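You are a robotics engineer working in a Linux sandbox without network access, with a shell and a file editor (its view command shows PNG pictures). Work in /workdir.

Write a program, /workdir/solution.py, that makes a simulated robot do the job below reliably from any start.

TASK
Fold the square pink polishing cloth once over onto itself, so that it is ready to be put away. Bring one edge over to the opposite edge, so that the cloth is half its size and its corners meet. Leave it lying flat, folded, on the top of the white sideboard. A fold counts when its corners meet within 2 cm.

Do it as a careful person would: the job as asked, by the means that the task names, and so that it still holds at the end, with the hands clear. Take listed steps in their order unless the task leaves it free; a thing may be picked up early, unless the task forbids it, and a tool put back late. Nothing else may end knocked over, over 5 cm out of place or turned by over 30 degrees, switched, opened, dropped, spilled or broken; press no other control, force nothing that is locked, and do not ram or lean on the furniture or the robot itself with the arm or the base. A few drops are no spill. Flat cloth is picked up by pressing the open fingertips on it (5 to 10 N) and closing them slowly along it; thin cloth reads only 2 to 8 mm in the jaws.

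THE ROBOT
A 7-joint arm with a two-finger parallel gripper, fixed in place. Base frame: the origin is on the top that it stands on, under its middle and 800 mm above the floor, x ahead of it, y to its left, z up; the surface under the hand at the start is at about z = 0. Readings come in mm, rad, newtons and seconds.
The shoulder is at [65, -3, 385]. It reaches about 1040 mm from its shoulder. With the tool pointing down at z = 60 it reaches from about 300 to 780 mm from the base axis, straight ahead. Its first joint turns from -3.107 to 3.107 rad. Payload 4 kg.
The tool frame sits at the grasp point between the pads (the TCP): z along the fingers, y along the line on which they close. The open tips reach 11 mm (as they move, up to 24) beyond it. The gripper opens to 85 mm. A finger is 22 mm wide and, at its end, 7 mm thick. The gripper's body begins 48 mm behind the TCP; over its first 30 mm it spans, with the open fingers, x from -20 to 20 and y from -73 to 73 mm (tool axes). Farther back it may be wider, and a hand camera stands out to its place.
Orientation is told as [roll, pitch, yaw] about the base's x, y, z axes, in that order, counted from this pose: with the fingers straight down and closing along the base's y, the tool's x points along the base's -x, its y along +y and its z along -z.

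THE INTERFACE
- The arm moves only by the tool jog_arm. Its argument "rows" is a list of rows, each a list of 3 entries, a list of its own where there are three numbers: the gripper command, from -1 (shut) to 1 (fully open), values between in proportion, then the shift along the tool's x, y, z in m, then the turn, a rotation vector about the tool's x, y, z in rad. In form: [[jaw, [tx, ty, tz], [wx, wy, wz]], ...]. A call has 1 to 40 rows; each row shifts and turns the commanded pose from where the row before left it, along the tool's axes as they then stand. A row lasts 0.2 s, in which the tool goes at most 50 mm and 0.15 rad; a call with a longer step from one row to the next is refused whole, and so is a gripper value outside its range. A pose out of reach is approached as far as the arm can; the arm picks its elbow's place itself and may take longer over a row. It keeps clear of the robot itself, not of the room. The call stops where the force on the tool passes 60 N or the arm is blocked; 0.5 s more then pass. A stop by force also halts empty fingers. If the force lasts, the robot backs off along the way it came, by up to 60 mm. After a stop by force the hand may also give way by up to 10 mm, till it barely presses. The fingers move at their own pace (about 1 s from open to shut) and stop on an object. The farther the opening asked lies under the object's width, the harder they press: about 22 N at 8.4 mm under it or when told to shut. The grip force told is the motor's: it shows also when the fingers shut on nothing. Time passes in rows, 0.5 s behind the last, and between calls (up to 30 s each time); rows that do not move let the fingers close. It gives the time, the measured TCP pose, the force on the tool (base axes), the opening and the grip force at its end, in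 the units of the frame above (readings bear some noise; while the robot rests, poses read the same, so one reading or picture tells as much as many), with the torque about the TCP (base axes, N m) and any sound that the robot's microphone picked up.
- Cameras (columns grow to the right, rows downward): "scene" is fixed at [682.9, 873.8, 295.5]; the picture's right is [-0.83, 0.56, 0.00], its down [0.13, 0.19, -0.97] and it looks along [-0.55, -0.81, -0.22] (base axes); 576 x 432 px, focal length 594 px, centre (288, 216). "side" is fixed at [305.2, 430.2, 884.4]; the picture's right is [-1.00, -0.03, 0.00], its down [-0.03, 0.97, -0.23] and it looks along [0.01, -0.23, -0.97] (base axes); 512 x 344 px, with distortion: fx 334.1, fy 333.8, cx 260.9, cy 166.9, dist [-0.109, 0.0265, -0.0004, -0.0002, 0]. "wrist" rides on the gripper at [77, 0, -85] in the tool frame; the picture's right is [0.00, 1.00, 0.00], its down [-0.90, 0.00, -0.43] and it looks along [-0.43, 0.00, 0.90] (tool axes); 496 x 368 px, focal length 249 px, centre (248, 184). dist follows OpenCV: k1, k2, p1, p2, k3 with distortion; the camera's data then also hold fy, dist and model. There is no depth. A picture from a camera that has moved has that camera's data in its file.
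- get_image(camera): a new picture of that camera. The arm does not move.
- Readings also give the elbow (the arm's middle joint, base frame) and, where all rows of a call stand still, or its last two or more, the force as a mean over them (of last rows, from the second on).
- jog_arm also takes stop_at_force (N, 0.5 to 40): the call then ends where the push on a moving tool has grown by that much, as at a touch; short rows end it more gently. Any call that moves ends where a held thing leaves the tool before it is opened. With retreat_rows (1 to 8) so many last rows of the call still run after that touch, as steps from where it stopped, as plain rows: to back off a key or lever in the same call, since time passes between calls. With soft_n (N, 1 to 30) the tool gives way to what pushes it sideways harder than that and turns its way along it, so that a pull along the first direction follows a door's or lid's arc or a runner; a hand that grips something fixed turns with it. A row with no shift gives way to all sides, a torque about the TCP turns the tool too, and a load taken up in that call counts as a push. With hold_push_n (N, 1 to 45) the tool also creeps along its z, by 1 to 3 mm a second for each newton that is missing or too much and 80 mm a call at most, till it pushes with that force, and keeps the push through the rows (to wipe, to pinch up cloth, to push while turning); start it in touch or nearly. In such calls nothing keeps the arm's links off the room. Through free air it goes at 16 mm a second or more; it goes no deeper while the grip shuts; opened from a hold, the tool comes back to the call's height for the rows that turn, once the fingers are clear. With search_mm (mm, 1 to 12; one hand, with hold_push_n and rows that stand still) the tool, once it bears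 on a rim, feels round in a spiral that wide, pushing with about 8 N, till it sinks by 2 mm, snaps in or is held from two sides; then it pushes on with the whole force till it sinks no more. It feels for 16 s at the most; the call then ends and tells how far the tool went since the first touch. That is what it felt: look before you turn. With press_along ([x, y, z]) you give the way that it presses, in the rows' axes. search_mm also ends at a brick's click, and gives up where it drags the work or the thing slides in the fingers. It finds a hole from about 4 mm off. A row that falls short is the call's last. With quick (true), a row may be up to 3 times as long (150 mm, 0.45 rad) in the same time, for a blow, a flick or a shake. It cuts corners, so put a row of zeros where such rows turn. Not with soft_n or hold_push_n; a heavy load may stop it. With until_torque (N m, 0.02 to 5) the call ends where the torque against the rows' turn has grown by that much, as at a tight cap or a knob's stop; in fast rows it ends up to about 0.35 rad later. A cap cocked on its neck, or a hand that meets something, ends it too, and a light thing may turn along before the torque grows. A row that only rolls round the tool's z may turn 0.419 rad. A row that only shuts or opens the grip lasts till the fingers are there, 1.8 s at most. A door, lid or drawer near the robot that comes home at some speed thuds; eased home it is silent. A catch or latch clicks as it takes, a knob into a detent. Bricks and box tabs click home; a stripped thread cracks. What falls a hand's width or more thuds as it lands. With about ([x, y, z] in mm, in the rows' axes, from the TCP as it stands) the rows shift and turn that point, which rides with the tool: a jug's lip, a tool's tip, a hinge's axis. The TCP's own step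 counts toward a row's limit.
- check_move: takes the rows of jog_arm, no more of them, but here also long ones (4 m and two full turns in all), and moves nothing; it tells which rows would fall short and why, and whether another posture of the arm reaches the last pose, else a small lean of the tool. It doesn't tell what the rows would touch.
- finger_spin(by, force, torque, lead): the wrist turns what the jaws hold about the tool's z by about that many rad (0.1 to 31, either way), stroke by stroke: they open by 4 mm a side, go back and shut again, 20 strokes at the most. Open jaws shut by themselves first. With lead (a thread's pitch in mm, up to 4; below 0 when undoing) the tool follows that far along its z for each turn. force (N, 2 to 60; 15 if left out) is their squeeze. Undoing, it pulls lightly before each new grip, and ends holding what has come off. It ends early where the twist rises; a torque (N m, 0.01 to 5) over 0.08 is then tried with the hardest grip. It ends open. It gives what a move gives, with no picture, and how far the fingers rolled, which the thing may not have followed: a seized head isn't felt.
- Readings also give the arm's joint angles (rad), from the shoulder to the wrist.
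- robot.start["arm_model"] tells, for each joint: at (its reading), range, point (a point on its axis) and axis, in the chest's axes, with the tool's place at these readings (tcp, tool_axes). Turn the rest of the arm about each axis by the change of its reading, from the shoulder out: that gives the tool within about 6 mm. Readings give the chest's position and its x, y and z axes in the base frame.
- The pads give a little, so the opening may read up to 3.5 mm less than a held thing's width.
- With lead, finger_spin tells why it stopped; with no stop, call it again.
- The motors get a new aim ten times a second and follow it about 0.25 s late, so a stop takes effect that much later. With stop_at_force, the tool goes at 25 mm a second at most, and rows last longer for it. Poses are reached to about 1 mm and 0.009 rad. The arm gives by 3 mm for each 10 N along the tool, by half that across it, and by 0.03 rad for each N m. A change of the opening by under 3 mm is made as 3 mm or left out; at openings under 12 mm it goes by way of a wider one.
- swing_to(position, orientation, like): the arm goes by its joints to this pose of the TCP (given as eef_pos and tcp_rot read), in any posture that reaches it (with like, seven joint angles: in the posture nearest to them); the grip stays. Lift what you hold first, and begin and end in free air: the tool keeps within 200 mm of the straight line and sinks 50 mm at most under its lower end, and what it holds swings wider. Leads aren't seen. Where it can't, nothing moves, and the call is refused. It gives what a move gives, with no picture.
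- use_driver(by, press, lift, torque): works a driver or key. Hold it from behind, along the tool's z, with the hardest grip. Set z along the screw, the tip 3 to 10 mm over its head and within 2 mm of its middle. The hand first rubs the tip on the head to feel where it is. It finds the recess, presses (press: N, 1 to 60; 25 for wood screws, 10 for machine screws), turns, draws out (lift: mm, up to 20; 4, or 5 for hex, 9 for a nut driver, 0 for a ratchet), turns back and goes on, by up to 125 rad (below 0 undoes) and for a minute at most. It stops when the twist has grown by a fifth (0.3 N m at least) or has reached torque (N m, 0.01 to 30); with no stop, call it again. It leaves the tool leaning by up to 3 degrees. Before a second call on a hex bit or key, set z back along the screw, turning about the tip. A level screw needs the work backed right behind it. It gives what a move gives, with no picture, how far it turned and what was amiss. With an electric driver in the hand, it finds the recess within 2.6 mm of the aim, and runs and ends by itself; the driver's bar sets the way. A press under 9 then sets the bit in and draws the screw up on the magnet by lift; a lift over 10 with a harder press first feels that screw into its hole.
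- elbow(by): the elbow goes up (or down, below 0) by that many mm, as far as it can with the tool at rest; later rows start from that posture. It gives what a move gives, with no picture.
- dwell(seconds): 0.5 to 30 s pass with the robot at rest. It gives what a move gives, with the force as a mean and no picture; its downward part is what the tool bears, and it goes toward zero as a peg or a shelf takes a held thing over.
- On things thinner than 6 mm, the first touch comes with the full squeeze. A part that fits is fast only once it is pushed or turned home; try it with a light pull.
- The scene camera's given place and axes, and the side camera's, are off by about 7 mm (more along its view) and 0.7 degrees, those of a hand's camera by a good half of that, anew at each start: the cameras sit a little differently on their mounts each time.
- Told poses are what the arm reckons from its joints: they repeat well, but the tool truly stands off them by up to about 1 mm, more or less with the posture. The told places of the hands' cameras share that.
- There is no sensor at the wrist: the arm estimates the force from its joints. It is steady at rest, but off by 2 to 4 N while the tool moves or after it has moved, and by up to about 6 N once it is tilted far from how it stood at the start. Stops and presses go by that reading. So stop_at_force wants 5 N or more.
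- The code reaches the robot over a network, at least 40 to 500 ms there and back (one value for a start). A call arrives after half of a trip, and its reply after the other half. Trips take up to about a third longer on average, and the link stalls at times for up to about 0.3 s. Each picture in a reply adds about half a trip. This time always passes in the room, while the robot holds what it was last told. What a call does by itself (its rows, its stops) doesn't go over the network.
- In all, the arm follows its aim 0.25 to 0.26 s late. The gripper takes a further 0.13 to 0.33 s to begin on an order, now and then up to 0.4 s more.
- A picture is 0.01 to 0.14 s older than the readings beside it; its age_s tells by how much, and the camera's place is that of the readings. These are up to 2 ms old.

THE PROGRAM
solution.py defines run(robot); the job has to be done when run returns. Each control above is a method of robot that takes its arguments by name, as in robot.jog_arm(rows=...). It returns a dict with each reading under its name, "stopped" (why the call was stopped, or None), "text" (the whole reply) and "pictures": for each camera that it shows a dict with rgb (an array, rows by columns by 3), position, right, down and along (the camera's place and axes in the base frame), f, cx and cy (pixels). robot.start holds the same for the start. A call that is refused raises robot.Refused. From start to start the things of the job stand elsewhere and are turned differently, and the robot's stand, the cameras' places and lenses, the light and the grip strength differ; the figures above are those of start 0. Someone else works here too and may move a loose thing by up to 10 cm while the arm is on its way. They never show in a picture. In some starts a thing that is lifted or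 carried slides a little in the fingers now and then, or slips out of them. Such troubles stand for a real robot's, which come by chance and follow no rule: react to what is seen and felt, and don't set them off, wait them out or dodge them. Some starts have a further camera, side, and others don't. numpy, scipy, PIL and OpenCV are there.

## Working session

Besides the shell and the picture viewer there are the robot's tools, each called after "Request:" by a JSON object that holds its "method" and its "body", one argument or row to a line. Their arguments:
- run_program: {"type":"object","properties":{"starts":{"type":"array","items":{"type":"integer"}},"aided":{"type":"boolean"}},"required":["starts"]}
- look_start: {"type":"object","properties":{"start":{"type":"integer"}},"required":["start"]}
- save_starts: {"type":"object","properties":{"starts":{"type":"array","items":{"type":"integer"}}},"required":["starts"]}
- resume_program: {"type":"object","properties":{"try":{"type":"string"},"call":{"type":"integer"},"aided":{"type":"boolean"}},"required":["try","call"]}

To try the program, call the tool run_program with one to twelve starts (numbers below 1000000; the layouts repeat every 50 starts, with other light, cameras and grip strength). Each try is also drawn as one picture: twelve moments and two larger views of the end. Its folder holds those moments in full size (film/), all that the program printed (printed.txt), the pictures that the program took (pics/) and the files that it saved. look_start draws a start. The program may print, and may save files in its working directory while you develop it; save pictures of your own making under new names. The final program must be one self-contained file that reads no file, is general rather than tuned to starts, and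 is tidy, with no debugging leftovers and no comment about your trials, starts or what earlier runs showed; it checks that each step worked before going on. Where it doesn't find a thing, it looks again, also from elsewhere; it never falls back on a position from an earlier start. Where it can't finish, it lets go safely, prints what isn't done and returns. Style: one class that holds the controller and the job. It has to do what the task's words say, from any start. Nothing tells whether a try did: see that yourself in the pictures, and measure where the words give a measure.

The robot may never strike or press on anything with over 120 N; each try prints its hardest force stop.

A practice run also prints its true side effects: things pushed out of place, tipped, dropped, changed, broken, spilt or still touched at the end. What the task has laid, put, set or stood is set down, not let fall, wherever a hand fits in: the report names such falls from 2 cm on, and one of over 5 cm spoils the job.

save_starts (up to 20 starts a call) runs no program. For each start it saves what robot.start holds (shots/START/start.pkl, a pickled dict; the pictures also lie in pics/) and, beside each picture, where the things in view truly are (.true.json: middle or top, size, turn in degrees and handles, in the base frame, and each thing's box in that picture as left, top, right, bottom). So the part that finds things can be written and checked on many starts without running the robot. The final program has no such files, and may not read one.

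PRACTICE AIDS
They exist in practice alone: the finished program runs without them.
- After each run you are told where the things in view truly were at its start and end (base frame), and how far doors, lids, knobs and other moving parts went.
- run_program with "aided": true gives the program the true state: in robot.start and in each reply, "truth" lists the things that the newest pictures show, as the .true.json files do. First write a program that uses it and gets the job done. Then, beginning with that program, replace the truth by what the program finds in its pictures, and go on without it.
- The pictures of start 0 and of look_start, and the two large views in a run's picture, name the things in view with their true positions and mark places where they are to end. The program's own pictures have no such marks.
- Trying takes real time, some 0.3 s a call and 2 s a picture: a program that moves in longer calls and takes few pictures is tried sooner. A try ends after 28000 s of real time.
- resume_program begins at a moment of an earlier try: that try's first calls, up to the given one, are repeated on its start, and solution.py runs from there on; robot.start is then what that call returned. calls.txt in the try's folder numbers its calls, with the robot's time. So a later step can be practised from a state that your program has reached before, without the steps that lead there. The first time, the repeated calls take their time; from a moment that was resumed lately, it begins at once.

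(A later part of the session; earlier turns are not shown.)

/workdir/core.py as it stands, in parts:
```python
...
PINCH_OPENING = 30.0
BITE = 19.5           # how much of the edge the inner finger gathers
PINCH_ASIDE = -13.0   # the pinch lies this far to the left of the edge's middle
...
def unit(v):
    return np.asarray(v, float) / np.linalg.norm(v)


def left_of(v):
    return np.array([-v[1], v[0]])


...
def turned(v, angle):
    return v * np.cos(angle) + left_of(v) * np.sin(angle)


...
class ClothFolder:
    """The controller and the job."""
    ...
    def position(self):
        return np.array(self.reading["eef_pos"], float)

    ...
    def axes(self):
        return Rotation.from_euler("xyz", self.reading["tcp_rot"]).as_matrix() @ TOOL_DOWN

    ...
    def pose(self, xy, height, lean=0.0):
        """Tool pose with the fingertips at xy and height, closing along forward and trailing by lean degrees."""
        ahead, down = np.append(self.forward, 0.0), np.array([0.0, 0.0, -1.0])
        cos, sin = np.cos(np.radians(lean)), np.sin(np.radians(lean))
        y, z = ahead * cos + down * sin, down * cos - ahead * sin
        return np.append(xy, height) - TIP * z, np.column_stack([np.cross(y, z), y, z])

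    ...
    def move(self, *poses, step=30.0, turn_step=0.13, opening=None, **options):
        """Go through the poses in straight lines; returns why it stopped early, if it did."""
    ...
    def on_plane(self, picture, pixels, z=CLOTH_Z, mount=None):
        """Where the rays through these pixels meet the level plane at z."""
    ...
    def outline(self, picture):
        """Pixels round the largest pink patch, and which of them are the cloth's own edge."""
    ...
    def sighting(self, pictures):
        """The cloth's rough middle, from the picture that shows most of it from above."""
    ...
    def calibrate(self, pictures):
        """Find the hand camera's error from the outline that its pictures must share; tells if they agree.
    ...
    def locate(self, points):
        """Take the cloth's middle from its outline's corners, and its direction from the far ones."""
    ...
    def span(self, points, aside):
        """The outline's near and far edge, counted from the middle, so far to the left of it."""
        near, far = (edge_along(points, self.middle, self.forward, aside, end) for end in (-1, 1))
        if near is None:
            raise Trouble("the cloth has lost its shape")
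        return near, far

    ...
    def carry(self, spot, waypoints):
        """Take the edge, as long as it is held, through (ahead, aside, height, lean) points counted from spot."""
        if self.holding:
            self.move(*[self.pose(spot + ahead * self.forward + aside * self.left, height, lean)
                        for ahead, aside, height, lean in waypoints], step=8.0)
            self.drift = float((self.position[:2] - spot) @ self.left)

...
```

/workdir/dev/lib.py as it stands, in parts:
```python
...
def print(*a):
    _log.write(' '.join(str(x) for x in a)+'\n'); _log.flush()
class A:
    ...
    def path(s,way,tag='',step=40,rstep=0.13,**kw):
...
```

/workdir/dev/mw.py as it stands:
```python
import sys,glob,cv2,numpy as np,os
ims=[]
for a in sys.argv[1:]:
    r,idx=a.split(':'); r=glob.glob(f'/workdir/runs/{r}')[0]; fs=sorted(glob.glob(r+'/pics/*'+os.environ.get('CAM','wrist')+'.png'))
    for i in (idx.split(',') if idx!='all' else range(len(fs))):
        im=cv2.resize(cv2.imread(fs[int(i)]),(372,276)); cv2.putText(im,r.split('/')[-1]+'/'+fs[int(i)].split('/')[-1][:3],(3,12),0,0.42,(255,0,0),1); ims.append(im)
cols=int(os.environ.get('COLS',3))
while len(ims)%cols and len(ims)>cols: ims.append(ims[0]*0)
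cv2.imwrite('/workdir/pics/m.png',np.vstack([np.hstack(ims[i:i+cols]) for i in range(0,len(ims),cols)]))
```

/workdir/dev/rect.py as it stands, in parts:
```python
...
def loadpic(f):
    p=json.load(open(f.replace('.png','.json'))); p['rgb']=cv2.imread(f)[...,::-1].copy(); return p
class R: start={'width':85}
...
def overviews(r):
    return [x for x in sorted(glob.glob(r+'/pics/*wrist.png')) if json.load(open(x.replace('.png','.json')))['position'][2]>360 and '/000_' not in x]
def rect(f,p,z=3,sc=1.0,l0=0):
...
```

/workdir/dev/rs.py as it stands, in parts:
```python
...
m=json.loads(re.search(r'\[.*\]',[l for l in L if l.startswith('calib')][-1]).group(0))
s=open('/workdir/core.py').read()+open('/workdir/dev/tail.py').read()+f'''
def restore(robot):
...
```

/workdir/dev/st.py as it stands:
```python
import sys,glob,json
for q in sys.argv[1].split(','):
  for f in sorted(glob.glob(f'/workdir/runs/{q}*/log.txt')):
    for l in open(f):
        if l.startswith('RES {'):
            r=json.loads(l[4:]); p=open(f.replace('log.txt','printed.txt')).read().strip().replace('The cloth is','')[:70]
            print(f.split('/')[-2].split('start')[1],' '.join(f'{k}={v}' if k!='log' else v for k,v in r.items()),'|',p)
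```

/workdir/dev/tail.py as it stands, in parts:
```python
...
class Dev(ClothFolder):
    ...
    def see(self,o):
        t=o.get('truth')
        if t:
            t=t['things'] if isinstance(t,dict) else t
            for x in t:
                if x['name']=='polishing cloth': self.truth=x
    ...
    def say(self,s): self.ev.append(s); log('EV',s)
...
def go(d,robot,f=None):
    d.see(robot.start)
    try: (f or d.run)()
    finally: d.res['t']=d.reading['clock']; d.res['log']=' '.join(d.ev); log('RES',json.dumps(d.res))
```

```bash
cd /workdir && for r in 020 021 022 023 024 025 026 035; do echo "== $r"; d=$(ls -d runs/${r}_* | head -1); grep -n "ROLL\|WAY\|way *=" $d/solution.py | head -4 | cut -c1-220; for f in runs/${r}_*/log.txt; do grep -h '^RES' $f | cut -c1-210; done; done 2>/dev/null | head -120
```

```text
== 020
RES {"bite": 20.2, "off": -9.8, "e": 0, "t": 0, "pre": [2.0, 1.0], "w": 1.9, "A": [[5, -101, 39], [0, 123, 30]], "B": [[75, -105, 4], [74, 122, 2]], "ok": "YY", "post": [9.0, 1.0]}
RES {"bite": 23.7, "off": -10.1, "e": 1, "t": 1, "pre": [9.0, 1.0], "w": 1.6, "A": [[-6, -97, 28], [-11, 111, 1]], "B": [[74, -101, 8], [-6, 102, 1]], "ok": "Yn", "post": [10.0, 1.0]}
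RES {"bite": 22.9, "off": -3.7, "e": 2, "t": 2, "pre": [10.0, 1.0], "w": 2.4, "A": [[4, -107, 45], [-16, 107, 1]], "B": [[79, -109, 4], [-12, 91, 1]], "ok": "Yn", "post": [9.0, 0.99]}
RES {"bite": 24.0, "off": -10.6, "e": 3, "t": 3, "pre": [9.0, 0.98], "w": 1.9, "A": [[31, -103, 40], [-20, 113, 1]], "B": [[67, -102, 6], [-13, 100, 1]], "ok": "Yn", "post": [9.0, 0.97]}
RES {"bite": 21.7, "off": -15.6, "e": 0, "t": 0, "pre": [4.0, 1.0], "w": 1.9, "A": [[7, -94, 39], [2, 129, 30]], "B": [[75, -98, 10], [75, 128, 2]], "ok": "YY", "post": [9.0, 1.0]}
RES {"bite": 24.2, "off": -7.7, "e": 1, "t": 1, "pre": [9.0, 1.0], "w": 1.9, "A": [[-4, -101, 29], [-9, 115, 12]], "B": [[-1, -87, 23], [-4, 100, 7]], "ok": "nn", "post": [9.0, 1.0]}
RES {"bite": 24.0, "off": -5.4, "e": 2, "t": 2, "pre": [9.0, 0.99], "w": 1.9, "A": [[-20, -82, 18], [-18, 107, 9]], "B": [[-10, -63, 23], [-7, 98, 28]], "ok": "nn", "post": [10.0, 0.96]}
RES {"bite": 25.8, "off": -7.3, "e": 3, "t": 3, "pre": [12.0, 0.95], "w": 7.1, "A": [[-13, -97, 33], [-21, 108, 1]], "B": [[64, -108, 26], [-14, 96, 1]], "ok": "Yn", "post": [15.0, 0.94]}
RES {"bite": 21.2, "off": -5.5, "e": 0, "t": 0, "pre": [2.0, 1.0], "w": 1.5, "A": [[6, -105, 38], [1, 118, 30]], "B": [[75, -108, 8], [76, 111, 2]], "ok": "YY", "post": [9.0, 1.0]}
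RES {"bite": 20.8, "off": -11.8, "e": 1, "t": 1, "pre": [9.0, 1.0], "w": 1.5, "A": [[1, -99, 30], [-7, 121, 11]], "B": [[4, -88, 25], [-4, 105, 4]], "ok": "nn", "post": [9.0, 1.0]}
RES {"bite": 20.9, "off": -12.6, "e": 2, "t": 2, "pre": [9.0, 0.99], "w": 1.5, "A": [[-13, -91, 32], [-16, 116, 3]], "B": [[85, -98, 2], [-12, 101, 17]], "ok": "Yn", "post": [10.0, 0.98]}
RES {"bite": 24.9, "off": -9.1, "e": 3, "t": 3, "pre": [11.0, 0.97], "w": 6.4, "A": [[-26, -84, 1], [-21, 106, 1]], "B": [[-17, -61, 1], [-13, 94, 1]], "ok": "nn", "post": [15.0, 0.95]}
RES {"bite": 25.4, "off": -4.5, "e": 1, "t": 0, "pre": [3.0, 1.0], "w": 7.0, "A": [[-11, -100, 20], [-8, 99, 1]], "B": [[-2, -85, 1], [8, 91, 1]], "ok": "nn", "post": [12.0, 1.0]}
RES {"bite": 19.2, "off": -8.8, "e": 0, "t": 1, "pre": [11.0, 1.0], "w": 2.0, "A": [[-7, -85, 27], [-1, 120, 30]], "B": [[48, -90, 51], [73, 121, 2]], "ok": "YY", "post": [13.0, 0.97]}
RES {"bite": 23.1, "off": -7.3, "e": 3, "t": 2, "pre": [11.0, 0.99], "w": 3.1, "A": [[-24, -86, 1], [-13, 113, 29]], "B": [[-10, -76, 1], [86, 116, 8]], "ok": "nY", "post": [16.0, 0.9]}
RES {"bite": 25.6, "off": -8.9, "e": 0, "t": 0, "pre": [2.0, 1.0], "w": 7.6, "A": [[-1, -101, 38], [-14, 112, 1]], "B": [[25, -98, 51], [-10, 96, 1]], "ok": "nn", "post": [13.0, 1.0]}
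RES {"bite": 22.2, "off": -13.7, "e": 1, "t": 1, "pre": [11.0, 1.0], "w": 2.1, "A": [[-11, -83, 1], [-9, 117, 1]], "B": [[-5, -64, 1], [-6, 103, 1]], "ok": "nn", "post": [10.0, 0.99]}
RES {"bite": 24.5, "off": -7.6, "e": 2, "t": 2, "pre": [11.0, 0.99], "w": 2.1, "A": [[-2, -100, 43], [-16, 109, 1]], "B": [[84, -105, 2], [-12, 91, 1]], "ok": "Yn", "post": [9.0, 0.98]}
RES {"bite": 19.3, "off": -15.5, "e": 3, "t": 3, "pre": [10.0, 0.97], "w": 2.1, "A": [[-1, -90, 45], [-17, 119, 1]], "B": [[71, -94, 7], [-14, 103, 1]], "ok": "Yn", "post": [10.0, 0.96]}
RES {"bite": 22.4, "off": -15.6, "e": 1, "t": 0, "pre": [3.0, 1.0], "w": 1.6, "A": [[-11, -88, 7], [-12, 120, 2]], "B": [[8, -83, 4], [-6, 106, 2]], "ok": "nn", "post": [9.0, 1.0]}
RES {"bite": 21.2, "off": -5.0, "e": 0, "t": 1, "pre": [9.0, 1.0], "w": 1.6, "A": [[8, -111, 34], [-3, 115, 30]], "B": [[70, -112, 9], [72, 113, 2]], "ok": "YY", "post": [9.0, 0.99]}
RES {"bite": 22.4, "off": -11.3, "e": 3, "t": 2, "pre": [9.0, 1.0], "w": 3.2, "A": [[-22, -84, 1], [-19, 116, 1]], "B": [[90, -100, 3], [-11, 99, 1]], "ok": "Yn", "post": [10.0, 0.99]}
RES {"bite": 25.0, "off": -6.4, "e": 2, "t": 3, "pre": [9.0, 0.98], "w": 4.8, "A": [[-22, -83, 1], [-20, 106, 6]], "B": [[-15, -65, 1], [-12, 91, 29]], "ok": "nn", "post": [10.0, 0.96]}
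RES {"bite": 25.6, "off": -3.5, "e": 3, "t": 0, "pre": [3.0, 1.0], "w": 1.6, "A": [[-26, -89, 1], [-21, 94, 1]], "B": [[-6, -81, 1], [-10, 80, 1]], "ok": "nn", "post": [10.0, 1.0]}
RES {"bite": 21.3, "off": -14.1, "e": 2, "t": 1, "pre": [10.0, 1.0], "w": 1.6, "A": [[-19, -73, 1], [-15, 117, 1]], "B": [[-6, -42, 1], [-10, 107, 1]], "ok": "nn", "post": [10.0, 0.99]}
RES {"bite": 22.1, "off": -9.4, "e": 1, "t": 2, "pre": [10.0, 0.99], "w": 1.6, "A": [[-1, -102, 30], [-8, 109, 1]], "B": [[75, -103, 2], [-1, 99, 0]], "ok": "Yn", "post": [9.0, 0.98]}
RES {"bite": 25.0, "off": -6.0, "e": 0, "t": 3, "pre": [10.0, 0.98], "w": 6.6, "A": [[-4, -99, 38], [-14, 106, 1]], "B": [[48, -97, 53], [-10, 83, 1]], "ok": "Yn", "post": [13.0, 0.96]}
RES {"bite": 19.0, "off": -4.7, "e": 3, "t": 0, "pre": [3.0, 1.0], "w": 2.0, "A": [[28, -111, 36], [-18, 108, 1]], "B": [[83, -108, 2], [-11, 95, 1]], "ok": "Yn", "post": [9.0, 1.0]}
RES {"bite": 22.4, "off": -9.8, "e": 2, "t": 1, "pre": [9.0, 1.0], "w": 2.6, "A": [[12, -101, 47], [-16, 113, 1]], "B": [[74, -105, 5], [-8, 99, 1]], "ok": "Yn", "post": [9.0, 1.0]}
RES {"bite": 20.0, "off": -8.9, "e": 1, "t": 2, "pre": [9.0, 0.99], "w": 1.7, "A": [[8, -102, 36], [-6, 110, 1]], "B": [[75, -103, 2], [-3, 101, 1]], "ok": "Yn", "post": [9.0, 0.99]}
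RES {"bite": 21.9, "off": -3.4, "e": 0, "t": 3, "pre": [9.0, 0.98], "w": 2.6, "A": [[-9, -103, 27], [-11, 104, 1]], "B": [[72, -108, 8], [-8, 87, 1]], "ok": "Yn", "post": [9.0, 0.97]}
RES {"bite": 23.6, "off": -12.4, "e": 0, "t": 0, "pre": [2.0, 1.0], "w": 3.1, "A": [[-2, -97, 34], [-3, 125, 29]], "B": [[74, -101, 4], [70, 128, 1]], "ok": "YY", "post": [10.0, 1.0]}
RES {"bite": 24.8, "off": -9.3, "e": 3, "t": 1, "pre": [9.0, 1.0], "w": 6.6, "A": [[-12, -87, 1], [-21, 105, 1]], "B": [[51, -106, 14], [-12, 90, 1]], "ok": "Yn", "post": [17.0, 0.97]}
RES {"bite": 19.4, "off": -5.9, "e": 2, "t": 2, "pre": [11.0, 0.99], "w": 2.1, "A": [[-19, -82, 1], [-14, 112, 10]], "B": [[-12, -59, 1], [-6, 100, 31]], "ok": "nn", "post": [17.0, 0.95]}
RES {"bite": 20.6, "off": -6.6, "e": 1, "t": 3, "pre": [13.0, 0.93], "w": 1.8, "A": [[-3, -102, 26], [-8, 114, 12]], "B": [[1, -89, 23], [-5, 98, 7]], "ok": "nn", "post": [18.0, 0.94]}
RES {"bite": 23.8, "off": -9.5, "e": 0, "t": 0, "pre": [2.0, 1.0], "w": 1.9, "A": [[1, -100, 36], [0, 122, 33]], "B": [[75, -104, 4], [74, 123, 2]], "ok": "YY", "post": [9.0, 1.0]}
RES {"bite": 22.4, "off": -7.0, "e": 3, "t": 1, "pre": [9.0, 1.0], "w": 2.9, "A": [[-23, -91, 1], [-19, 110, 1]], "B": [[-4, -82, 3], [-11, 96, 1]], "ok": "nn", "post": [9.0, 1.0]}
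RES {"bite": 22.1, "off": -8.1, "e": 2, "t": 2, "pre": [9.0, 1.0], "w": 2.6, "A": [[-20, -86, 1], [-15, 109, 1]], "B": [[-11, -59, 1], [-7, 97, 1]], "ok": "nn", "post": [9.0, 0.99]}
RES {"bite": 22.7, "off": -4.7, "e": 1, "t": 3, "pre": [9.0, 0.98], "w": 3.2, "A": [[-4, -103, 25], [-12, 106, 1]], "B": [[-3, -89, 22], [-7, 93, 1]], "ok": "nn", "post": [9.0, 0.96]}
RES {"bite": 25.6, "off": -10.1, "e": 3, "t": 0, "pre": [2.0, 1.0], "w": 7.1, "A": [[-23, -89, 1], [-24, 109, 1]], "B": [[0, -84, 1], [-15, 94, 1]], "ok": "nn", "post": [14.0, 1.0]}
RES {"bite": 25.8, "off": -14.2, "e": 0, "t": 1, "pre": [9.0, 1.0], "w": 6.9, "A": [[-3, -95, 35], [-12, 103, 1]], "B": [[83, -93, 13], [-6, 82, 1]], "ok": "Yn", "post": [13.0, 0.99]}
RES {"bite": 25.9, "off": -3.5, "e": 1, "t": 2, "pre": [13.0, 0.99], "w": 6.0, "A": [[-17, -90, 1], [-7, 91, 1]], "B": [[-11, -71, 1], [6, 84, 1]], "ok": "nn", "post": [13.0, 0.97]}
RES {"bite": 20.9, "off": -7.4, "e": 2, "t": 3, "pre": [12.0, 0.97], "w": 2.1, "A": [[-20, -81, 1], [-14, 108, 1]], "B": [[-10, -54, 1], [-10, 89, 1]], "ok": "nn", "post": [12.0, 0.96]}
RES {"bite": 20.4, "off": -14.9, "e": 0, "t": 0, "pre": [2.0, 1.0], "w": 1.9, "A": [[9, -96, 39], [0, 128, 28]], "B": [[76, -98, 4], [69, 127, 2]], "ok": "YY", "post": [9.0, 1.0]}
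RES {"bite": 21.7, "off": -6.3, "e": 3, "t": 1, "pre": [9.0, 1.0], "w": 1.9, "A": [[-23, -92, 1], [-19, 107, 1]], "B": [[-4, -82, 4], [-11, 93, 1]], "ok": "nn", "post": [9.0, 1.0]}
RES {"bite": 19.1, "off": -5.9, "e": 2, "t": 2, "pre": [9.0, 1.0], "w": 1.9, "A": [[-20, -91, 1], [-15, 109, 1]], "B": [[-13, -64, 1], [-7, 97, 1]], "ok": "nn", "post": [9.0, 0.98]}
RES {"bite": 19.2, "off": -12.0, "e": 1, "t": 3, "pre": [9.0, 0.98], "w": 1.5, "A": [[1, -100, 31], [-8, 113, 1]], "B": [[71, -102, 10], [-5, 105, 1]], "ok": "Yn", "post": [9.0, 0.97]}
== 021
RES {"e": 0, "S": 45, "L": 95, "w": 0.0, "A": [[59, -117, 16], [57, 112, 16]], "B": [[59, -118, 17], [57, 114, 15]], "C": [[59, -118, 16], [57, 114, 15]], "g": [181, 182], "top": 16.0}
RES {"e": 2, "S": 65, "L": 100, "w": 11.9, "A": [[73, -126, 13], [73, 110, 12]], "B": [[73, -126, 13], [73, 110, 12]], "C": [[73, -126, 13], [73, 110, 12]], "g": [161, 161], "top": 15.0}
RES {"e": 1, "S": 45, "L": 95, "w": 0.0, "A": [[66, -118, 9], [22, 108, 1]], "B": [[63, -120, 10], [23, 104, 1]], "C": [[63, -120, 10], [23, 104, 1]], "g": [220, 179], "top": 21.0}
RES {"e": 3, "S": 35, "L": 100, "w": 1.6, "A": [[42, -114, 10], [27, 102, 29]], "B": [[63, -114, 10], [72, 99, 1]], "C": [[105, -108, 2], [129, 99, 1]], "g": [16, 80], "top": 24.0}
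== 022
RES {"e": 0, "off": 100, "w": 1.5, "A": [[-9, -213, 10], [25, 20, 13]], "B": [[7, -210, 30], [53, 20, 16]], "C": [[72, -215, 3], [82, 20, 19]], "D": [[114, -215, 2], [122, 20, 19]], "E": [[136, -198, 4], [220, 
RES {"e": 0, "off": 70, "w": 2.2, "A": [[-8, -184, 19], [4, 29, 27]], "B": [[57, -187, 20], [50, 38, 36]], "C": [[91, -186, 2], [77, 42, 34]], "D": [[130, -186, 3], [109, 41, 30]], "E": [[171, -180, 4], [210, 4
RES {"e": 0, "off": 45, "w": 1.6, "A": [[-2, -161, 26], [-7, 45, 1]], "B": [[68, -162, 5], [11, 29, 1]], "C": [[93, -162, 2], [39, 27, 7]], "D": [[134, -162, 3], [76, 31, 11]], "E": [[182, -159, 4], [169, 37, 3
RES {"e": 0, "off": 25, "w": 1.5, "A": [[1, -139, 32], [-12, 73, 2]], "B": [[70, -140, 6], [1, 52, 1]], "C": [[98, -140, 2], [29, 42, 3]], "D": [[138, -139, 3], [70, 42, 10]], "E": [[206, -140, 4], [162, 40, 5]
RES {"e": 2, "off": 70, "w": 1.4, "A": [[-16, -182, 8], [23, 23, 40]], "B": [[-9, -179, 21], [54, 23, 43]], "C": [[57, -185, 1], [80, 25, 45]], "D": [[59, -170, 1], [110, 24, 40]], "E": [[99, -117, 14], [200, 2
RES {"e": 2, "off": 45, "w": 1.5, "A": [[-4, -155, 37], [-6, 44, 16]], "B": [[71, -158, 1], [15, 32, 24]], "C": [[105, -157, 2], [46, 17, 25]], "D": [[147, -156, 2], [84, 15, 26]], "E": [[230, -159, 1], [174, 1
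RES {"e": 1, "off": 70, "w": 1.6, "A": [[-7, -184, 15], [19, 36, 33]], "B": [[61, -185, 2], [52, 40, 32]], "C": [[87, -186, 2], [76, 40, 34]], "D": [[124, -186, 3], [111, 40, 30]], "E": [[176, -181, 4], [211, 4
RES {"e": 3, "off": 70, "w": 1.6, "A": [[-11, -184, 26], [1, 23, 27]], "B": [[74, -185, 1], [39, 43, 19]], "C": [[103, -186, 2], [68, 40, 21]], "D": [[124, -185, 1], [103, 39, 15]], "E": [[135, -165, 1], [196, 
== 023
RES {"e": 0, "mode": "o", "S": 85, "w": 2.0, "H": [[71, -218, 4], [81, 17, 15]], "H2": [[-16, -220, 1], [-35, 18, 1]], "w2": 7.2, "A": [[-14, -100, 1], [-2, 115, 17]], "B": [[-1, -89, 3], [65, 119, 9]], "g": [1
RES {"e": 1, "mode": "o", "S": 85, "w": 1.4, "H": [[-10, -188, 1], [81, 16, 12]], "H2": [[-16, -218, 1], [-31, 18, 1]], "w2": 6.5, "A": [[-14, -94, 1], [-4, 107, 1]], "B": [[-7, -82, 1], [2, 90, 1]], "g": [63, 
RES {"e": 2, "mode": "o", "S": 60, "w": 1.6, "H": [[52, -217, 5], [54, 17, 16]], "H2": [[-19, -221, 1], [-36, 17, 1]], "w2": 2.0, "A": [[-27, -88, 1], [-9, 106, 1]], "B": [[-14, -74, 1], [0, 90, 1]], "g": [221,
RES {"e": 3, "mode": "o", "S": 60, "w": 2.8, "H": [[51, -216, 1], [56, 20, 12]], "H2": [[-22, -219, 1], [-36, 18, 1]], "w2": 7.1, "A": [[-25, -93, 1], [-8, 110, 1]], "B": [[5, -92, 1], [10, 102, 1]], "g": [31, 
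RES {"e": 0, "mode": "m", "S": 90, "zg": 4, "w": 1.4, "H": [[-1, -193, 1], [85, 18, 13]], "H2": [[1, -186, 1], [101, 17, 10]], "w2": 1.4, "B": [[46, -120, 43], [53, 104, 10]], "g": [78, 52], "top": 19.0}
RES {"e": 2, "mode": "m", "S": 90, "zg": 4, "w": 2.0, "H": [[72, -217, 1], [85, 17, 16]], "H2": [[79, -215, 1], [102, 19, 10]], "w2": 1.5, "B": [[47, -112, 1], [43, 112, 10]], "g": [46, 90], "top": 26.0}
RES {"e": 1, "mode": "m", "S": 90, "zg": 4, "w": 1.6, "H": [[70, -217, 2], [86, 16, 13]], "H2": [[76, -215, 2], [97, 19, 10]], "w2": 1.6, "B": [[20, -116, 3], [30, 116, 9]], "g": [13, 19], "top": 13.0}
RES {"e": 3, "mode": "n", "S": 90, "zg": 0, "w": 1.6, "H": [[-22, -165, 6], [84, 14, 17]], "H2": [[-21, -160, 1], [89, 28, 14]], "w2": 1.6, "B": [[26, -107, 11], [-3, 95, 10]], "g": [35, 39], "top": 22.0}
== 024
== 025
RES {"cerr": [-0.6, 0.2], "at": [402.0, 278.0], "bite": 22.7, "off": -6.5, "w": 2.0, "B": [[70, -108, 6], [70, 116, 2]], "farerr": -1.2, "laid": [[2, 2], [-4, -3], 16.0, 0.51], "end": [[1, 0], [-1, -2], 10.0, 0
RES {"cerr": [0.5, -0.7], "at": [473.0, 348.0], "bite": 22.5, "off": -8.9, "w": 1.4, "B": [[74, -103, 4], [72, 121, 2]], "farerr": -0.6, "laid": [[6, 2], [-2, -3], 14.0, 0.51], "end": [[5, 2], [-2, -1], 10.0, 0
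RES {"cerr": [-1.4, 0.0], "at": [437.0, 313.0], "bite": 21.0, "off": -6.0, "w": 1.6, "B": [[75, -108, 7], [75, 120, 2]], "farerr": -1.6, "laid": [[4, 3], [-8, -2], 18.0, 0.51], "end": [[4, 3], [-4, 0], 10.0, 0.
RES {"cerr": [1.2, -0.7], "at": [437.0, 313.0], "bite": 23.6, "off": -8.8, "w": 1.6, "B": [[74, -104, 4], [70, 121, 2]], "farerr": -0.5, "laid": [[2, 2], [-4, -4], 15.0, 0.51], "end": [[3, 2], [-4, -2], 10.0, 0
RES {"cerr": [-1.4, -0.8], "at": [473.0, 348.0], "bite": 21.5, "off": -7.4, "w": 1.6, "B": [[73, -105, 5], [72, 122, 2]], "farerr": -1.8, "laid": [[3, 3], [-4, -3], 16.0, 0.51], "end": [[4, 2], [-3, -2], 10.0, 
RES {"cerr": [0.8, 0.2], "at": [437.0, 313.0], "bite": 23.5, "off": -7.8, "w": 1.6, "B": [[73, -106, 7], [57, 118, 34]], "farerr": -0.6, "laid": [[3, 1], [-18, -6], 26.0, 0.51], "end": [[5, 2], [-9, -3], 13.0, 
RES {"cerr": [-0.1, -0.7], "at": [473.0, 348.0], "bite": 22.5, "off": -8.1, "w": 1.8, "B": [[72, -106, 5], [74, 121, 2]], "farerr": -0.7, "laid": [[3, 2], [-1, -3], 14.0, 0.51], "end": [[3, 0], [-1, -2], 10.0, 
RES {"cerr": [0.4, 0.2], "at": [437.0, 313.0], "bite": 24.0, "off": -8.4, "w": 1.6, "B": [[73, -106, 5], [71, 121, 2]], "farerr": -0.6, "laid": [[3, 3], [-7, -1], 18.0, 0.51], "end": [[4, 2], [-4, -1], 10.0, 0.
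== 026
RES {"B0": 17.4, "A0": -17.8, "cerr": [1.5, -1.2], "at": [473.0, 348.0], "bite": 18.4, "off": -18.9, "w": 1.6, "B": [[66, -97, 23], [73, 133, 2]], "farerr": -0.9, "laid": [[3, 1], [-36, -10], 29.0, 0.5], "end":
RES {"B0": 18.8, "A0": -16.3, "cerr": [-0.3, 0.3], "at": [402.0, 348.0], "bite": 19.5, "off": -15.7, "w": 1.5, "B": [[70, -98, 18], [70, 124, 2]], "farerr": -1.9, "laid": [[3, 5], [-34, -5], 28.0, 0.5], "end": 
RES {"B0": 20.8, "A0": -15.5, "cerr": [0.9, 0.2], "at": [437.0, 313.0], "bite": 22.6, "off": -14.8, "w": 2.0, "B": [[76, -96, 4], [68, 125, 5]], "farerr": -0.3, "laid": [[2, 1], [-16, -5], 26.0, 0.51], "end": [
RES {"B0": 19.6, "A0": -17.9, "cerr": [-1.2, -0.2], "at": [437.0, 384.0], "bite": 20.4, "off": -17.3, "w": 1.6, "B": [[73, -97, 8], [75, 130, 2]], "farerr": -2.0, "laid": [[2, 4], [-21, -1], 25.0, 0.51], "end":
RES {"B0": 19.7, "A0": -18.2, "cerr": [1.3, -0.7], "at": [437.0, 313.0], "bite": 21.7, "off": -19.4, "w": 1.9, "B": [[70, -95, 18], [73, 134, 2]], "farerr": -1.4, "laid": [[2, 2], [-45, -8], 27.0, 0.5], "end": 
RES {"B0": 20.1, "A0": -8.2, "cerr": [-1.5, -0.4], "at": [473.0, 348.0], "bite": 20.1, "off": -6.5, "w": 2.0, "B": [[72, -107, 7], [71, 116, 4]], "farerr": -1.9, "laid": [[2, 2], [-1, -3], 14.0, 0.51], "end": [
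RES {"B0": 19.5, "A0": -17.7, "cerr": [-0.9, 0.1], "at": [473.0, 348.0], "bite": 20.8, "off": -16.7, "w": 1.6, "B": [[75, -94, 4], [69, 132, 2]], "farerr": -1.9, "laid": [[5, 5], [-34, -3], 28.0, 0.51], "end": 
RES {"B0": 17.3, "A0": -14.1, "cerr": [0.6, -1.7], "at": [437.0, 313.0], "bite": 17.9, "off": -15.1, "w": 2.0, "B": [[73, -99, 6], [66, 127, 3]], "farerr": -2.4, "laid": [[-2, 0], [-31, -8], 29.0, 0.5], "end": 
RES {"B0": 22.4, "A0": -14.2, "cerr": [-0.8, 0.1], "at": [402.0, 348.0], "bite": 23.0, "off": -13.7, "w": 1.6, "B": [[72, -101, 5], [73, 127, 2]], "farerr": -1.1, "laid": [[2, 3], [-15, -1], 23.0, 0.51], "end":
RES {"B0": 20.1, "A0": -6.3, "cerr": [0.5, -0.3], "at": [437.0, 313.0], "bite": 22.4, "off": -6.4, "w": 2.0, "B": [[71, -109, 5], [71, 117, 2]], "farerr": -1.9, "laid": [[1, 1], [-16, -5], 26.0, 0.51], "end": [
RES {"B0": 22.1, "A0": -19.6, "cerr": [0.1, 0.2], "at": [402.0, 278.0], "bite": 23.4, "off": -19.7, "w": 2.0, "B": [[76, -93, 4], [63, 135, 1]], "farerr": -0.9, "laid": [[4, 3], [-33, -4], 29.0, 0.5], "end": [[
RES {"B0": 17.2, "A0": -8.8, "cerr": [1.3, 0.3], "at": [437.0, 313.0], "bite": 19.7, "off": -8.8, "w": 1.6, "B": [[73, -104, 5], [72, 122, 2]], "farerr": 0.2, "laid": [[4, 4], [-21, -2], 26.0, 0.5], "end": [[5,
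== 035
RES {"B0": 22.2, "A0": -16.7, "D": 16.4, "H": 27.9, "cerr": [-0.8, -0.7], "at": [473.0, 348.0], "bite": 22.9, "off": -16.0, "w": 1.5, "B": [[72, -98, 10], [74, 127, 2]], "farerr": -2.4, "laid": [[3, 3], [-2, -4
RES {"B0": 19.8, "A0": -11.5, "D": 11.4, "H": 26.8, "cerr": [0.3, 0.5], "at": [402.0, 348.0], "bite": 21.5, "off": -11.3, "w": 1.5, "B": [[72, -103, 9], [70, 126, 2]], "farerr": -1.0, "laid": [[5, 3], [-1, -3],
RES {"B0": 21.7, "A0": -9.4, "D": 11.6, "H": 19.0, "cerr": [-0.1, 0.1], "at": [437.0, 313.0], "bite": 22.8, "off": -8.6, "w": 1.6, "B": [[72, -106, 6], [72, 121, 2]], "farerr": -0.7, "laid": [[4, 3], [-1, -2], 
RES {"B0": 21.0, "A0": -11.3, "D": 17.2, "H": 27.9, "cerr": [1.3, 0.1], "at": [437.0, 384.0], "bite": 23.0, "off": -10.8, "w": 1.5, "B": [[73, -104, 5], [73, 125, 2]], "farerr": -1.3, "laid": [[4, 3], [1, -5], 
RES {"B0": 22.2, "A0": -7.5, "D": 17.1, "H": 30.2, "cerr": [1.5, -0.7], "at": [437.0, 313.0], "bite": 24.0, "off": -7.7, "w": 2.1, "B": [[73, -106, 5], [68, 121, 2]], "farerr": -1.0, "laid": [[5, 5], [-2, -2], 
RES {"B0": 22.5, "A0": -14.9, "D": 14.3, "H": 22.8, "cerr": [0.1, -0.8], "at": [437.0, 313.0], "bite": 23.5, "off": -15.1, "w": 1.5, "B": [[72, -98, 12], [66, 120, 16]], "farerr": -1.8, "laid": [[6, 6], [-2, -4
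RES {"B0": 22.3, "A0": -7.5, "D": 15.3, "H": 26.7, "cerr": [-0.2, -0.2], "at": [473.0, 348.0], "bite": 23.1, "off": -7.4, "w": 1.5, "B": [[68, -109, 14], [73, 116, 2]], "farerr": -1.0, "laid": [[5, 3], [0, -3],
RES {"B0": 20.4, "A0": -8.6, "D": 16.7, "H": 30.0, "cerr": [-0.9, -1.3], "at": [437.0, 313.0], "bite": 20.6, "off": -8.3, "w": 2.0, "B": [[72, -105, 7], [73, 120, 2]], "farerr": -1.9, "laid": [[-51, 11], [-1, -
RES {"B0": 19.9, "A0": -11.1, "D": 15.2, "H": 28.3, "cerr": [0.7, -0.8], "at": [402.0, 348.0], "bite": 20.6, "off": -11.9, "w": 1.9, "B": [[75, -101, 5], [71, 125, 2]], "farerr": -1.3, "laid": [[3, 3], [-1, -3]
RES {"B0": 19.4, "A0": -6.3, "D": 17.4, "H": 17.6, "cerr": [-0.0, -0.1], "at": [437.0, 313.0], "bite": 21.1, "off": -5.9, "w": 2.0, "B": [[71, -110, 5], [71, 115, 2]], "farerr": -0.8, "laid": [[-60, 17], [1, -5
RES {"B0": 21.5, "A0": -15.4, "D": 20.6, "H": 29.0, "cerr": [-1.1, -0.8], "at": [437.0, 313.0], "bite": 21.5, "off": -14.9, "w": 2.0, "B": [[73, -100, 7], [72, 126, 2]], "farerr": -3.1, "laid": [[2, 2], [0, -5]
RES {"B0": 21.2, "A0": -11.7, "D": 12.9, "H": 16.5, "cerr": [-0.4, 1.3], "at": [473.0, 348.0], "bite": 23.0, "off": -10.6, "w": 1.6, "B": [[73, -102, 4], [70, 123, 2]], "farerr": -0.5, "laid": [[5, 3], [-1, -3]
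```

```bash
cd /workdir && cat dev/rs.py; cat > dev/replay.py <<'E'
import sys; sys.path.insert(0,'/workdir/dev')
from rect import *
r=sys.argv[1]; fs=sorted(glob.glob(r+'/pics/*wrist.png'))
P=[loadpic(x) for x in fs]
f=ClothFolder(R()); f.middle=f.sighting([loadpic(x) for x in glob.glob(r+'/pics/000*png')]); f.forward=unit(f.middle)
f.locate(f.on_plane(P[1],f.outline(P[1])[0])); print(f.calibrate(P[1:4]),f.mount.round(4).tolist())
pts=f.on_plane(P[1],f.outline(P[1])[0]); f.locate(pts); f.size=float(np.sqrt(cv2.contourArea(pts.astype(np.float32))))
near,far=f.span(pts,PINCH_ASIDE); near+=BITE-PINCH_OPENING/2; spot=f.middle+near*f.forward+PINCH_ASIDE*f.left
print(dict(middle=f.middle.round(2).tolist(),forward=f.forward.round(5).tolist(),size=round(f.size,2),spot=spot.round(2).tolist(),far=round(far-near,2),mount=f.mount.round(5).tolist()))
E
python3 dev/replay.py runs/052_start27;python3 dev/replay.py runs/053_start27
```

```text
#!/usr/bin/env python3
# rs.py run body-file 'python assignments' [state index]: builds a solution for resuming
import sys,re,json
run,body=sys.argv[1:3]; extra=sys.argv[3] if len(sys.argv)>3 else ''; k=int(sys.argv[4]) if len(sys.argv)>4 else 1
L=open(f'/workdir/runs/{run}/log.txt').read().split('\n')
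S=[json.loads(l[6:]) for l in L if l.startswith('STATE')]
m=json.loads(re.search(r'\[.*\]',[l for l in L if l.startswith('calib')][-1]).group(0))
s=open('/workdir/core.py').read()+open('/workdir/dev/tail.py').read()+f'''
def restore(robot):
    d=Dev(robot); d.mount=np.array({m}); d.middle=np.array({S[k][0]}); d.forward=unit({S[k][1]}); d.size={S[-1][2]}
    return d
{extra}
'''+open('/workdir/dev/'+body).read()
open('/workdir/solution.py','w').write(s)
True [2.2194, -1.8113, -2.0578, -0.0012, 0.0008, 0.0039]
{'middle': [437.54, 313.41], 'forward': [0.69258, 0.72134], 'size': 237.77, 'spot': [363.21, 217.22], 'far': 237.22, 'mount': [2.21937, -1.81133, -2.05777, -0.00117, 0.00079, 0.00387]}
True [2.1908, -1.8017, -2.6685, -0.0013, 0.0012, 0.0013]
{'middle': [437.64, 313.59], 'forward': [0.69215, 0.72175], 'size': 238.16, 'spot': [362.97, 216.94], 'far': 237.23, 'mount': [2.19075, -1.8017, -2.66853, -0.00133, 0.00121, 0.0013]}
```

```bash
cd /workdir && cat > dev/h1.py <<'E'
def run(robot):
    d=Dev(robot); d.middle=np.array([437.54,313.41]); d.forward=unit([0.69258,0.72134]); d.size=237.77; d.mount=np.array([2.21937,-1.81133,-2.05777,-0.00117,0.00079,0.00387]); d.opening=0.0
    spot=np.array([363.21,217.22])
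    def show(n):
        d.see(robot.get_image(camera='wrist')); C=np.array(d.truth['own_corners'])[[2,1]]; B=np.array([d.forward,d.left]).T
        d.say(n+str(np.column_stack([(C[:,:2]-spot)@B,C[:,2]]).round().astype(int).tolist()).replace(' ',''))
    def f():
        d.say('w%.1f'%d.reading['width']); show('P')
        for w in WAYS: d.carry(spot,w); show('S')
    go(d,robot,f)
E
(cat core.py dev/tail.py; echo "WAYS=[ROLL_OVER,STRAIGHTEN]"; cat dev/h1.py) > solution.py
```

```text
(no output)
```

Request:
{"method": "resume_program", "body": {
  "try": "052_start27",
  "call": 12,
  "aided": true
}}

```text
start 27: the program ran to its end; ended at 42 s after 5 calls; force stops 0; side effects: polish cloth is still touched; picture: runs/054_start27/film.png
truly, at the start (base frame, mm): polishing cloth middle [439.0, 309.0, 1.0], its own corners [[431.0, 484.0, 1.0], [268.0, 309.0, 1.0], [443.0, 143.0, 1.0], [606.0, 317.0, 1.0]], 100% lying open; sideboard top top [406.0, 301.0, 0.0], turned -135.0 degrees
truly, at the end (base frame, mm): polishing cloth middle [445.0, 321.0, 5.0], its own corners [[424.0, 475.0, 1.0], [359.0, 405.0, 2.0], [414.0, 230.0, 12.0], [599.0, 308.0, 1.0]], 70% lying open; sideboard top top [406.0, 301.0, 0.0], turned -135.0 degrees; top sideboard drawer middle [359.0, 348.0, -170.0], slid to 0.0 (shut 0.0, open 308.0)
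truly, parts that move: bottom right findings cabinet drawer slides from 0 (shut) to 125 (open) mm: 0 at the start, 0 to 0 on the way, 0 at the end; top sideboard drawer slides from 0 (shut) to 308 (open) mm: 0 at the start, 0 to 0 on the way, 0 at the end; middle sideboard drawer slides from 0 (shut) to 308 (open) mm: 0 at the start, 0 to 0 on the way, 0 at the end
```

```bash
cd /workdir && cp core.py solution.py; python3 dev/st.py 054
```

```text
27 ev=-86 t=41.9 w1.7 P[[-14,-96,1],[-11,128,1]] S[[-3,-77,18],[73,124,2]] S[[44,-28,12],[133,133,2]] | 
```

```bash
cd /workdir && cat > dev/h2.py <<'E'
def run(robot):
    d=Dev(robot); d.forward=unit(d.axes[:2,1]); d.opening=0.0; spot=d.position[:2]-np.array([0.7,0.7]); u=d.forward.copy(); v=left_of(u)
    def show(n):
        d.see(robot.get_image(camera='wrist')); C=np.array(d.truth['own_corners'])[[2,1]]; B=np.array([u,v]).T
        d.say(n+str(np.column_stack([(C[:,:2]-spot)@B,C[:,2]]).round().astype(int).tolist()).replace(' ',''))
    def P(a,s,h,l,y=0):
        d.forward=turned(u,np.radians(y)); p=d.pose(spot+a*u+s*v,h,l); d.forward=u; return p
    def f():
        d.say('w%.1f'%d.reading['width'])
        for w in WAYS: d.move(*[P(*x) for x in w],step=STEP); show('')
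    go(d,robot,f)
E
cat > dev/hv.sh <<'E'
#!/bin/bash
cd /workdir; (cat core.py dev/tail.py; echo "STEP=${2:-8.0}"; echo "WAYS=$1"; cat dev/h2.py) > solution.py
E
chmod +x dev/hv.sh; dev/hv.sh '[[(8,0,12,20)],[(20,0,13,32)],[(30,0,14,40)],[(42,0,14,40)],[(55,0,14,40)],[(70,0,14,40)]]'; for r in 049_start206 049_start253 049_start356 045_start206 045_start210 045_start253; do echo $r $(grep -n -m1 'EV w' runs/$r/log.txt | cut -d: -f1 | xargs -I{} head -{} runs/$r/log.txt | grep -c '^  '); done; grep -l '"laid": \[\[-[56]' runs/035*/log.txt
```

```text
049_start206 12
049_start253 12
049_start356 12
045_start206 12
045_start210 12
045_start253 12
runs/035_start110/log.txt
runs/035_start112/log.txt
```

Request:
{"method": "resume_program", "body": {
  "try": "052_start27",
  "call": 12,
  "aided": true
}}

```text
start 27: the program ran to its end; ended at 45 s after 12 calls; force stops 0; side effects: polish cloth is still touched; picture: runs/055_start27/film.png
truly, at the start (base frame, mm): polishing cloth middle [439.0, 309.0, 1.0], its own corners [[431.0, 484.0, 1.0], [268.0, 309.0, 1.0], [443.0, 143.0, 1.0], [606.0, 317.0, 1.0]], 100% lying open; sideboard top top [406.0, 301.0, 0.0], turned -135.0 degrees
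truly, at the end (base frame, mm): polishing cloth middle [437.0, 309.0, 3.0], its own corners [[424.0, 475.0, 1.0], [334.0, 368.0, 2.0], [414.0, 176.0, 15.0], [598.0, 307.0, 1.0]], 80% lying open; sideboard top top [406.0, 301.0, 0.0], turned -135.0 degrees; top sideboard drawer middle [359.0, 348.0, -170.0], slid to 0.0 (shut 0.0, open 308.0); middle sideboard drawer middle [359.0, 348.0, -406.0], slid to 0.0 (shut 0.0, open 308.0)
truly, parts that move: top sideboard drawer slides from 0 (shut) to 308 (open) mm: 0 at the start, 0 to 0 on the way, 0 at the end; middle sideboard drawer slides from 0 (shut) to 308 (open) mm: 0 at the start, 0 to 0 on the way, 0 at the end
```

Request:
{"method": "resume_program", "body": {
  "try": "053_start27",
  "call": 12,
  "aided": true
}}

```text
start 27: the program ran to its end; ended at 45 s after 12 calls; force stops 0; side effects: polish cloth is still touched; picture: runs/056_start27/film.png
truly, at the start (base frame, mm): polishing cloth middle [439.0, 309.0, 1.0], its own corners [[431.0, 484.0, 1.0], [268.0, 309.0, 1.0], [443.0, 143.0, 1.0], [606.0, 317.0, 1.0]], 100% lying open; sideboard top top [406.0, 301.0, 0.0], turned -135.0 degrees
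truly, at the end (base frame, mm): polishing cloth middle [438.0, 308.0, 3.0], its own corners [[421.0, 475.0, 1.0], [336.0, 368.0, 2.0], [498.0, 207.0, 2.0], [598.0, 309.0, 1.0]], 81% lying open; sideboard top top [406.0, 301.0, 0.0], turned -135.0 degrees; top sideboard drawer middle [359.0, 348.0, -170.0], slid to 0.0 (shut 0.0, open 308.0); middle sideboard drawer middle [359.0, 348.0, -406.0], slid to 0.0 (shut 0.0, open 308.0)
truly, parts that move: bottom right findings cabinet drawer slides from 0 (shut) to 125 (open) mm: 0 at the start, 0 to 0 on the way, 0 at the end; top sideboard drawer slides from 0 (shut) to 308 (open) mm: 0 at the start, 0 to 0 on the way, 0 at the end; middle sideboard drawer slides from 0 (shut) to 308 (open) mm: 0 at the start, 0 to 0 on the way, 0 at the end
```

```bash
cd /workdir && python3 dev/st.py 055,056; COLS=4 python3 dev/mw.py '055_start27:1,2,3,5' '056_start27:1,2,3,5'
```

```text
27 ev=-92 t=44.7 w1.7 [[-15,-95,1],[-12,127,1]] [[-13,-91,6],[-6,126,24]] [[-10,-88,13],[3,124,34]] [[-8,-81,12],[35,126,39]] [[-3,-74,13],[75,124,2]] [[4,-65,15],[88,125,2]] | 
27 ev=-97 t=44.9 w1.7 [[-10,-106,10],[-14,127,1]] [[-2,-105,27],[-9,125,23]] [[10,-104,37],[3,124,36]] [[45,-104,38],[16,124,42]] [[78,-102,4],[76,124,2]] [[85,-105,2],[90,124,2]] | 
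```

```bash
cd /workdir && python3 - <<'E'
import cv2,glob,numpy as np
rows=[]
for r in ['055','056']:
    fs=sorted(glob.glob(f'runs/{r}_start27/pics/*wrist.png')); 
    rows.append(np.hstack([cv2.resize(cv2.imread(fs[i])[120:368,120:376],(384,372),interpolation=cv2.INTER_CUBIC) for i in (0,1,2,3)]))
    print([f[-13:] for f in fs])
im=np.vstack(rows); cv2.imwrite('pics/m.png',(255*(im/255.)**0.7).astype(np.uint8))
E
```

```text
['020_wrist.png', '022_wrist.png', '024_wrist.png', '027_wrist.png', '029_wrist.png', '031_wrist.png']
['019_wrist.png', '021_wrist.png', '023_wrist.png', '026_wrist.png', '028_wrist.png', '030_wrist.png']
```

View /workdir/pics/m.png

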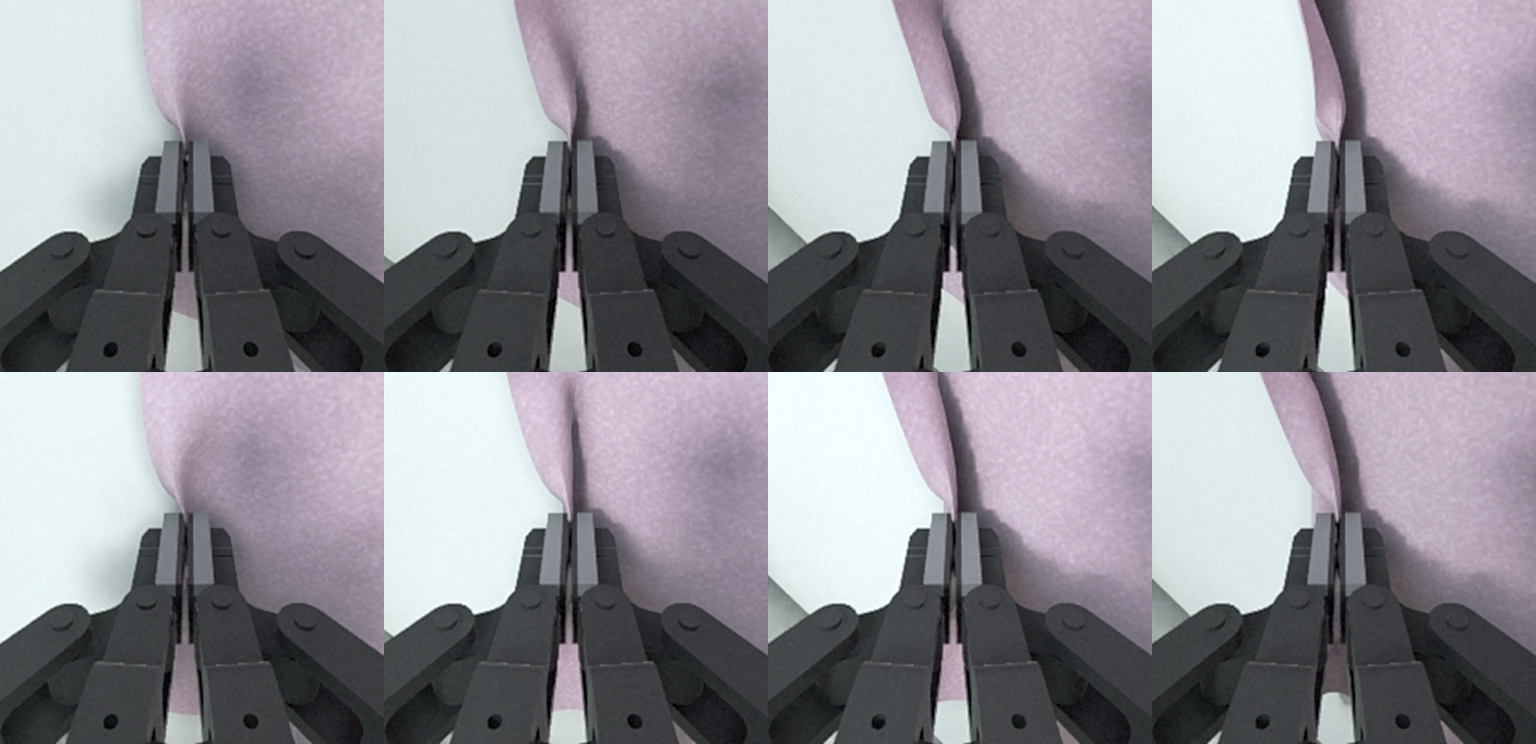

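```bash
cd /workdir && dev/hv.sh '[[(8,0,12,20,10),(30,0,14,40,30)],[(55,0,14,40,30)],[(70,0,14,40,0)],[(85,2,16,30),(125,8,20,15)]]'
```

```text
(no output)
```

Request:
{"method": "resume_program", "body": {
  "try": "052_start27",
  "call": 12,
  "aided": true
}}

```text
start 27: the program ran to its end; ended at 45 s after 8 calls; force stops 0; side effects: polish cloth is still touched; picture: runs/057_start27/film.png
truly, at the start (base frame, mm): polishing cloth middle [439.0, 309.0, 1.0], its own corners [[431.0, 484.0, 1.0], [268.0, 309.0, 1.0], [443.0, 143.0, 1.0], [606.0, 317.0, 1.0]], 100% lying open; sideboard top top [406.0, 301.0, 0.0], turned -135.0 degrees
truly, at the end (base frame, mm): polishing cloth middle [452.0, 326.0, 5.0], its own corners [[427.0, 478.0, 1.0], [322.0, 316.0, 18.0], [442.0, 224.0, 3.0], [599.0, 307.0, 1.0]], 63% lying open; sideboard top top [406.0, 301.0, 0.0], turned -135.0 degrees; top sideboard drawer middle [359.0, 348.0, -170.0], slid to 0.0 (shut 0.0, open 308.0)
truly, parts that move: top sideboard drawer slides from 0 (shut) to 308 (open) mm: 0 at the start, 0 to 0 on the way, 0 at the end; middle sideboard drawer slides from 0 (shut) to 308 (open) mm: 0 at the start, 0 to 0 on the way, 0 at the end
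```

```bash
cd /workdir && dev/hv.sh '[[(8,0,16,25),(25,0,24,55)],[(55,0,26,58)],[(85,2,22,40),(125,8,20,15)]]'
```

```text
(no output)
```

Request:
{"method": "resume_program", "body": {
  "try": "052_start27",
  "call": 12,
  "aided": true
}}

```text
start 27: the program crashed; ended at 41 s after 3 calls; force stops 0; side effects: polish cloth is still touched; picture: runs/058_start27/film.png
truly, at the start (base frame, mm): polishing cloth middle [439.0, 309.0, 1.0], its own corners [[431.0, 484.0, 1.0], [268.0, 309.0, 1.0], [443.0, 143.0, 1.0], [606.0, 317.0, 1.0]], 100% lying open; sideboard top top [406.0, 301.0, 0.0], turned -135.0 degrees
truly, at the end (base frame, mm): polishing cloth middle [431.0, 301.0, 3.0], its own corners [[424.0, 474.0, 1.0], [268.0, 301.0, 23.0], [427.0, 147.0, 26.0], [597.0, 305.0, 1.0]], 93% lying open; sideboard top top [406.0, 301.0, 0.0], turned -135.0 degrees; top sideboard drawer middle [359.0, 348.0, -170.0], slid to 0.0 (shut 0.0, open 308.0)
truly, parts that move: top sideboard drawer slides from 0 (shut) to 308 (open) mm: 0 at the start, 0 to 0 on the way, 0 at the end; middle sideboard drawer slides from 0 (shut) to 308 (open) mm: 0 at the start, 0 to 0 on the way, 0 at the end
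Traceback (most recent call last):
  File "solution.py", line 653, in run
    go(d,robot,f)
    ~~^^^^^^^^^^^
  File "solution.py", line 639, in go
    try: (f or d.run)()
         ~~~~~~~~~~~~^^
  File "solution.py", line 652, in f
    for w in WAYS: d.move(*[P(*x) for x in w],step=STEP); show('')
                   ~~~~~~^^^^^^^^^^^^^^^^^^^^^^^^^^^^^^^
  File "solution.py", line 146, in move
    stopped = self.jog(steps, **options)
  File "solution.py", line 129, in jog
    stopped = self.command("jog_arm", rows=rows[first:first + 40], **options)
  File "solution.py", line 587, in command
    try: return super().command(control,**a)
                ~~~~~~~~~~~~~~~^^^^^^^^^^^^^
  File "solution.py", line 122, in command
    raise Trouble("the arm met an obstacle")
<run_path>.Trouble: the arm met an obstacle
```

```bash
cd /workdir && dev/hv.sh '[[(-8,0,8,10)],[(-15,0,20,30)],[(8,0,16,40),(30,0,14,40)],[(55,0,14,40)],[(85,2,16,30),(125,8,20,15)]]'
```

```text
(no output)
```

Request:
{"method": "resume_program", "body": {
  "try": "052_start27",
  "call": 12,
  "aided": true
}}

```text
start 27: the program ran to its end; ended at 46 s after 10 calls; force stops 0; side effects: polish cloth is still touched; picture: runs/059_start27/film.png
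truly, at the start (base frame, mm): polishing cloth middle [439.0, 309.0, 1.0], its own corners [[431.0, 484.0, 1.0], [268.0, 309.0, 1.0], [443.0, 143.0, 1.0], [606.0, 317.0, 1.0]], 100% lying open; sideboard top top [406.0, 301.0, 0.0], turned -135.0 degrees
truly, at the end (base frame, mm): polishing cloth middle [437.0, 314.0, 4.0], its own corners [[413.0, 464.0, 1.0], [359.0, 406.0, 3.0], [407.0, 234.0, 14.0], [587.0, 297.0, 1.0]], 66% lying open; sideboard top top [406.0, 301.0, 0.0], turned -135.0 degrees; top sideboard drawer middle [359.0, 348.0, -170.0], slid to 0.0 (shut 0.0, open 308.0)
truly, parts that move: top sideboard drawer slides from 0 (shut) to 308 (open) mm: 0 at the start, 0 to 0 on the way, 0 at the end; middle sideboard drawer slides from 0 (shut) to 308 (open) mm: 0 at the start, 0 to 0 on the way, 0 at the end
```

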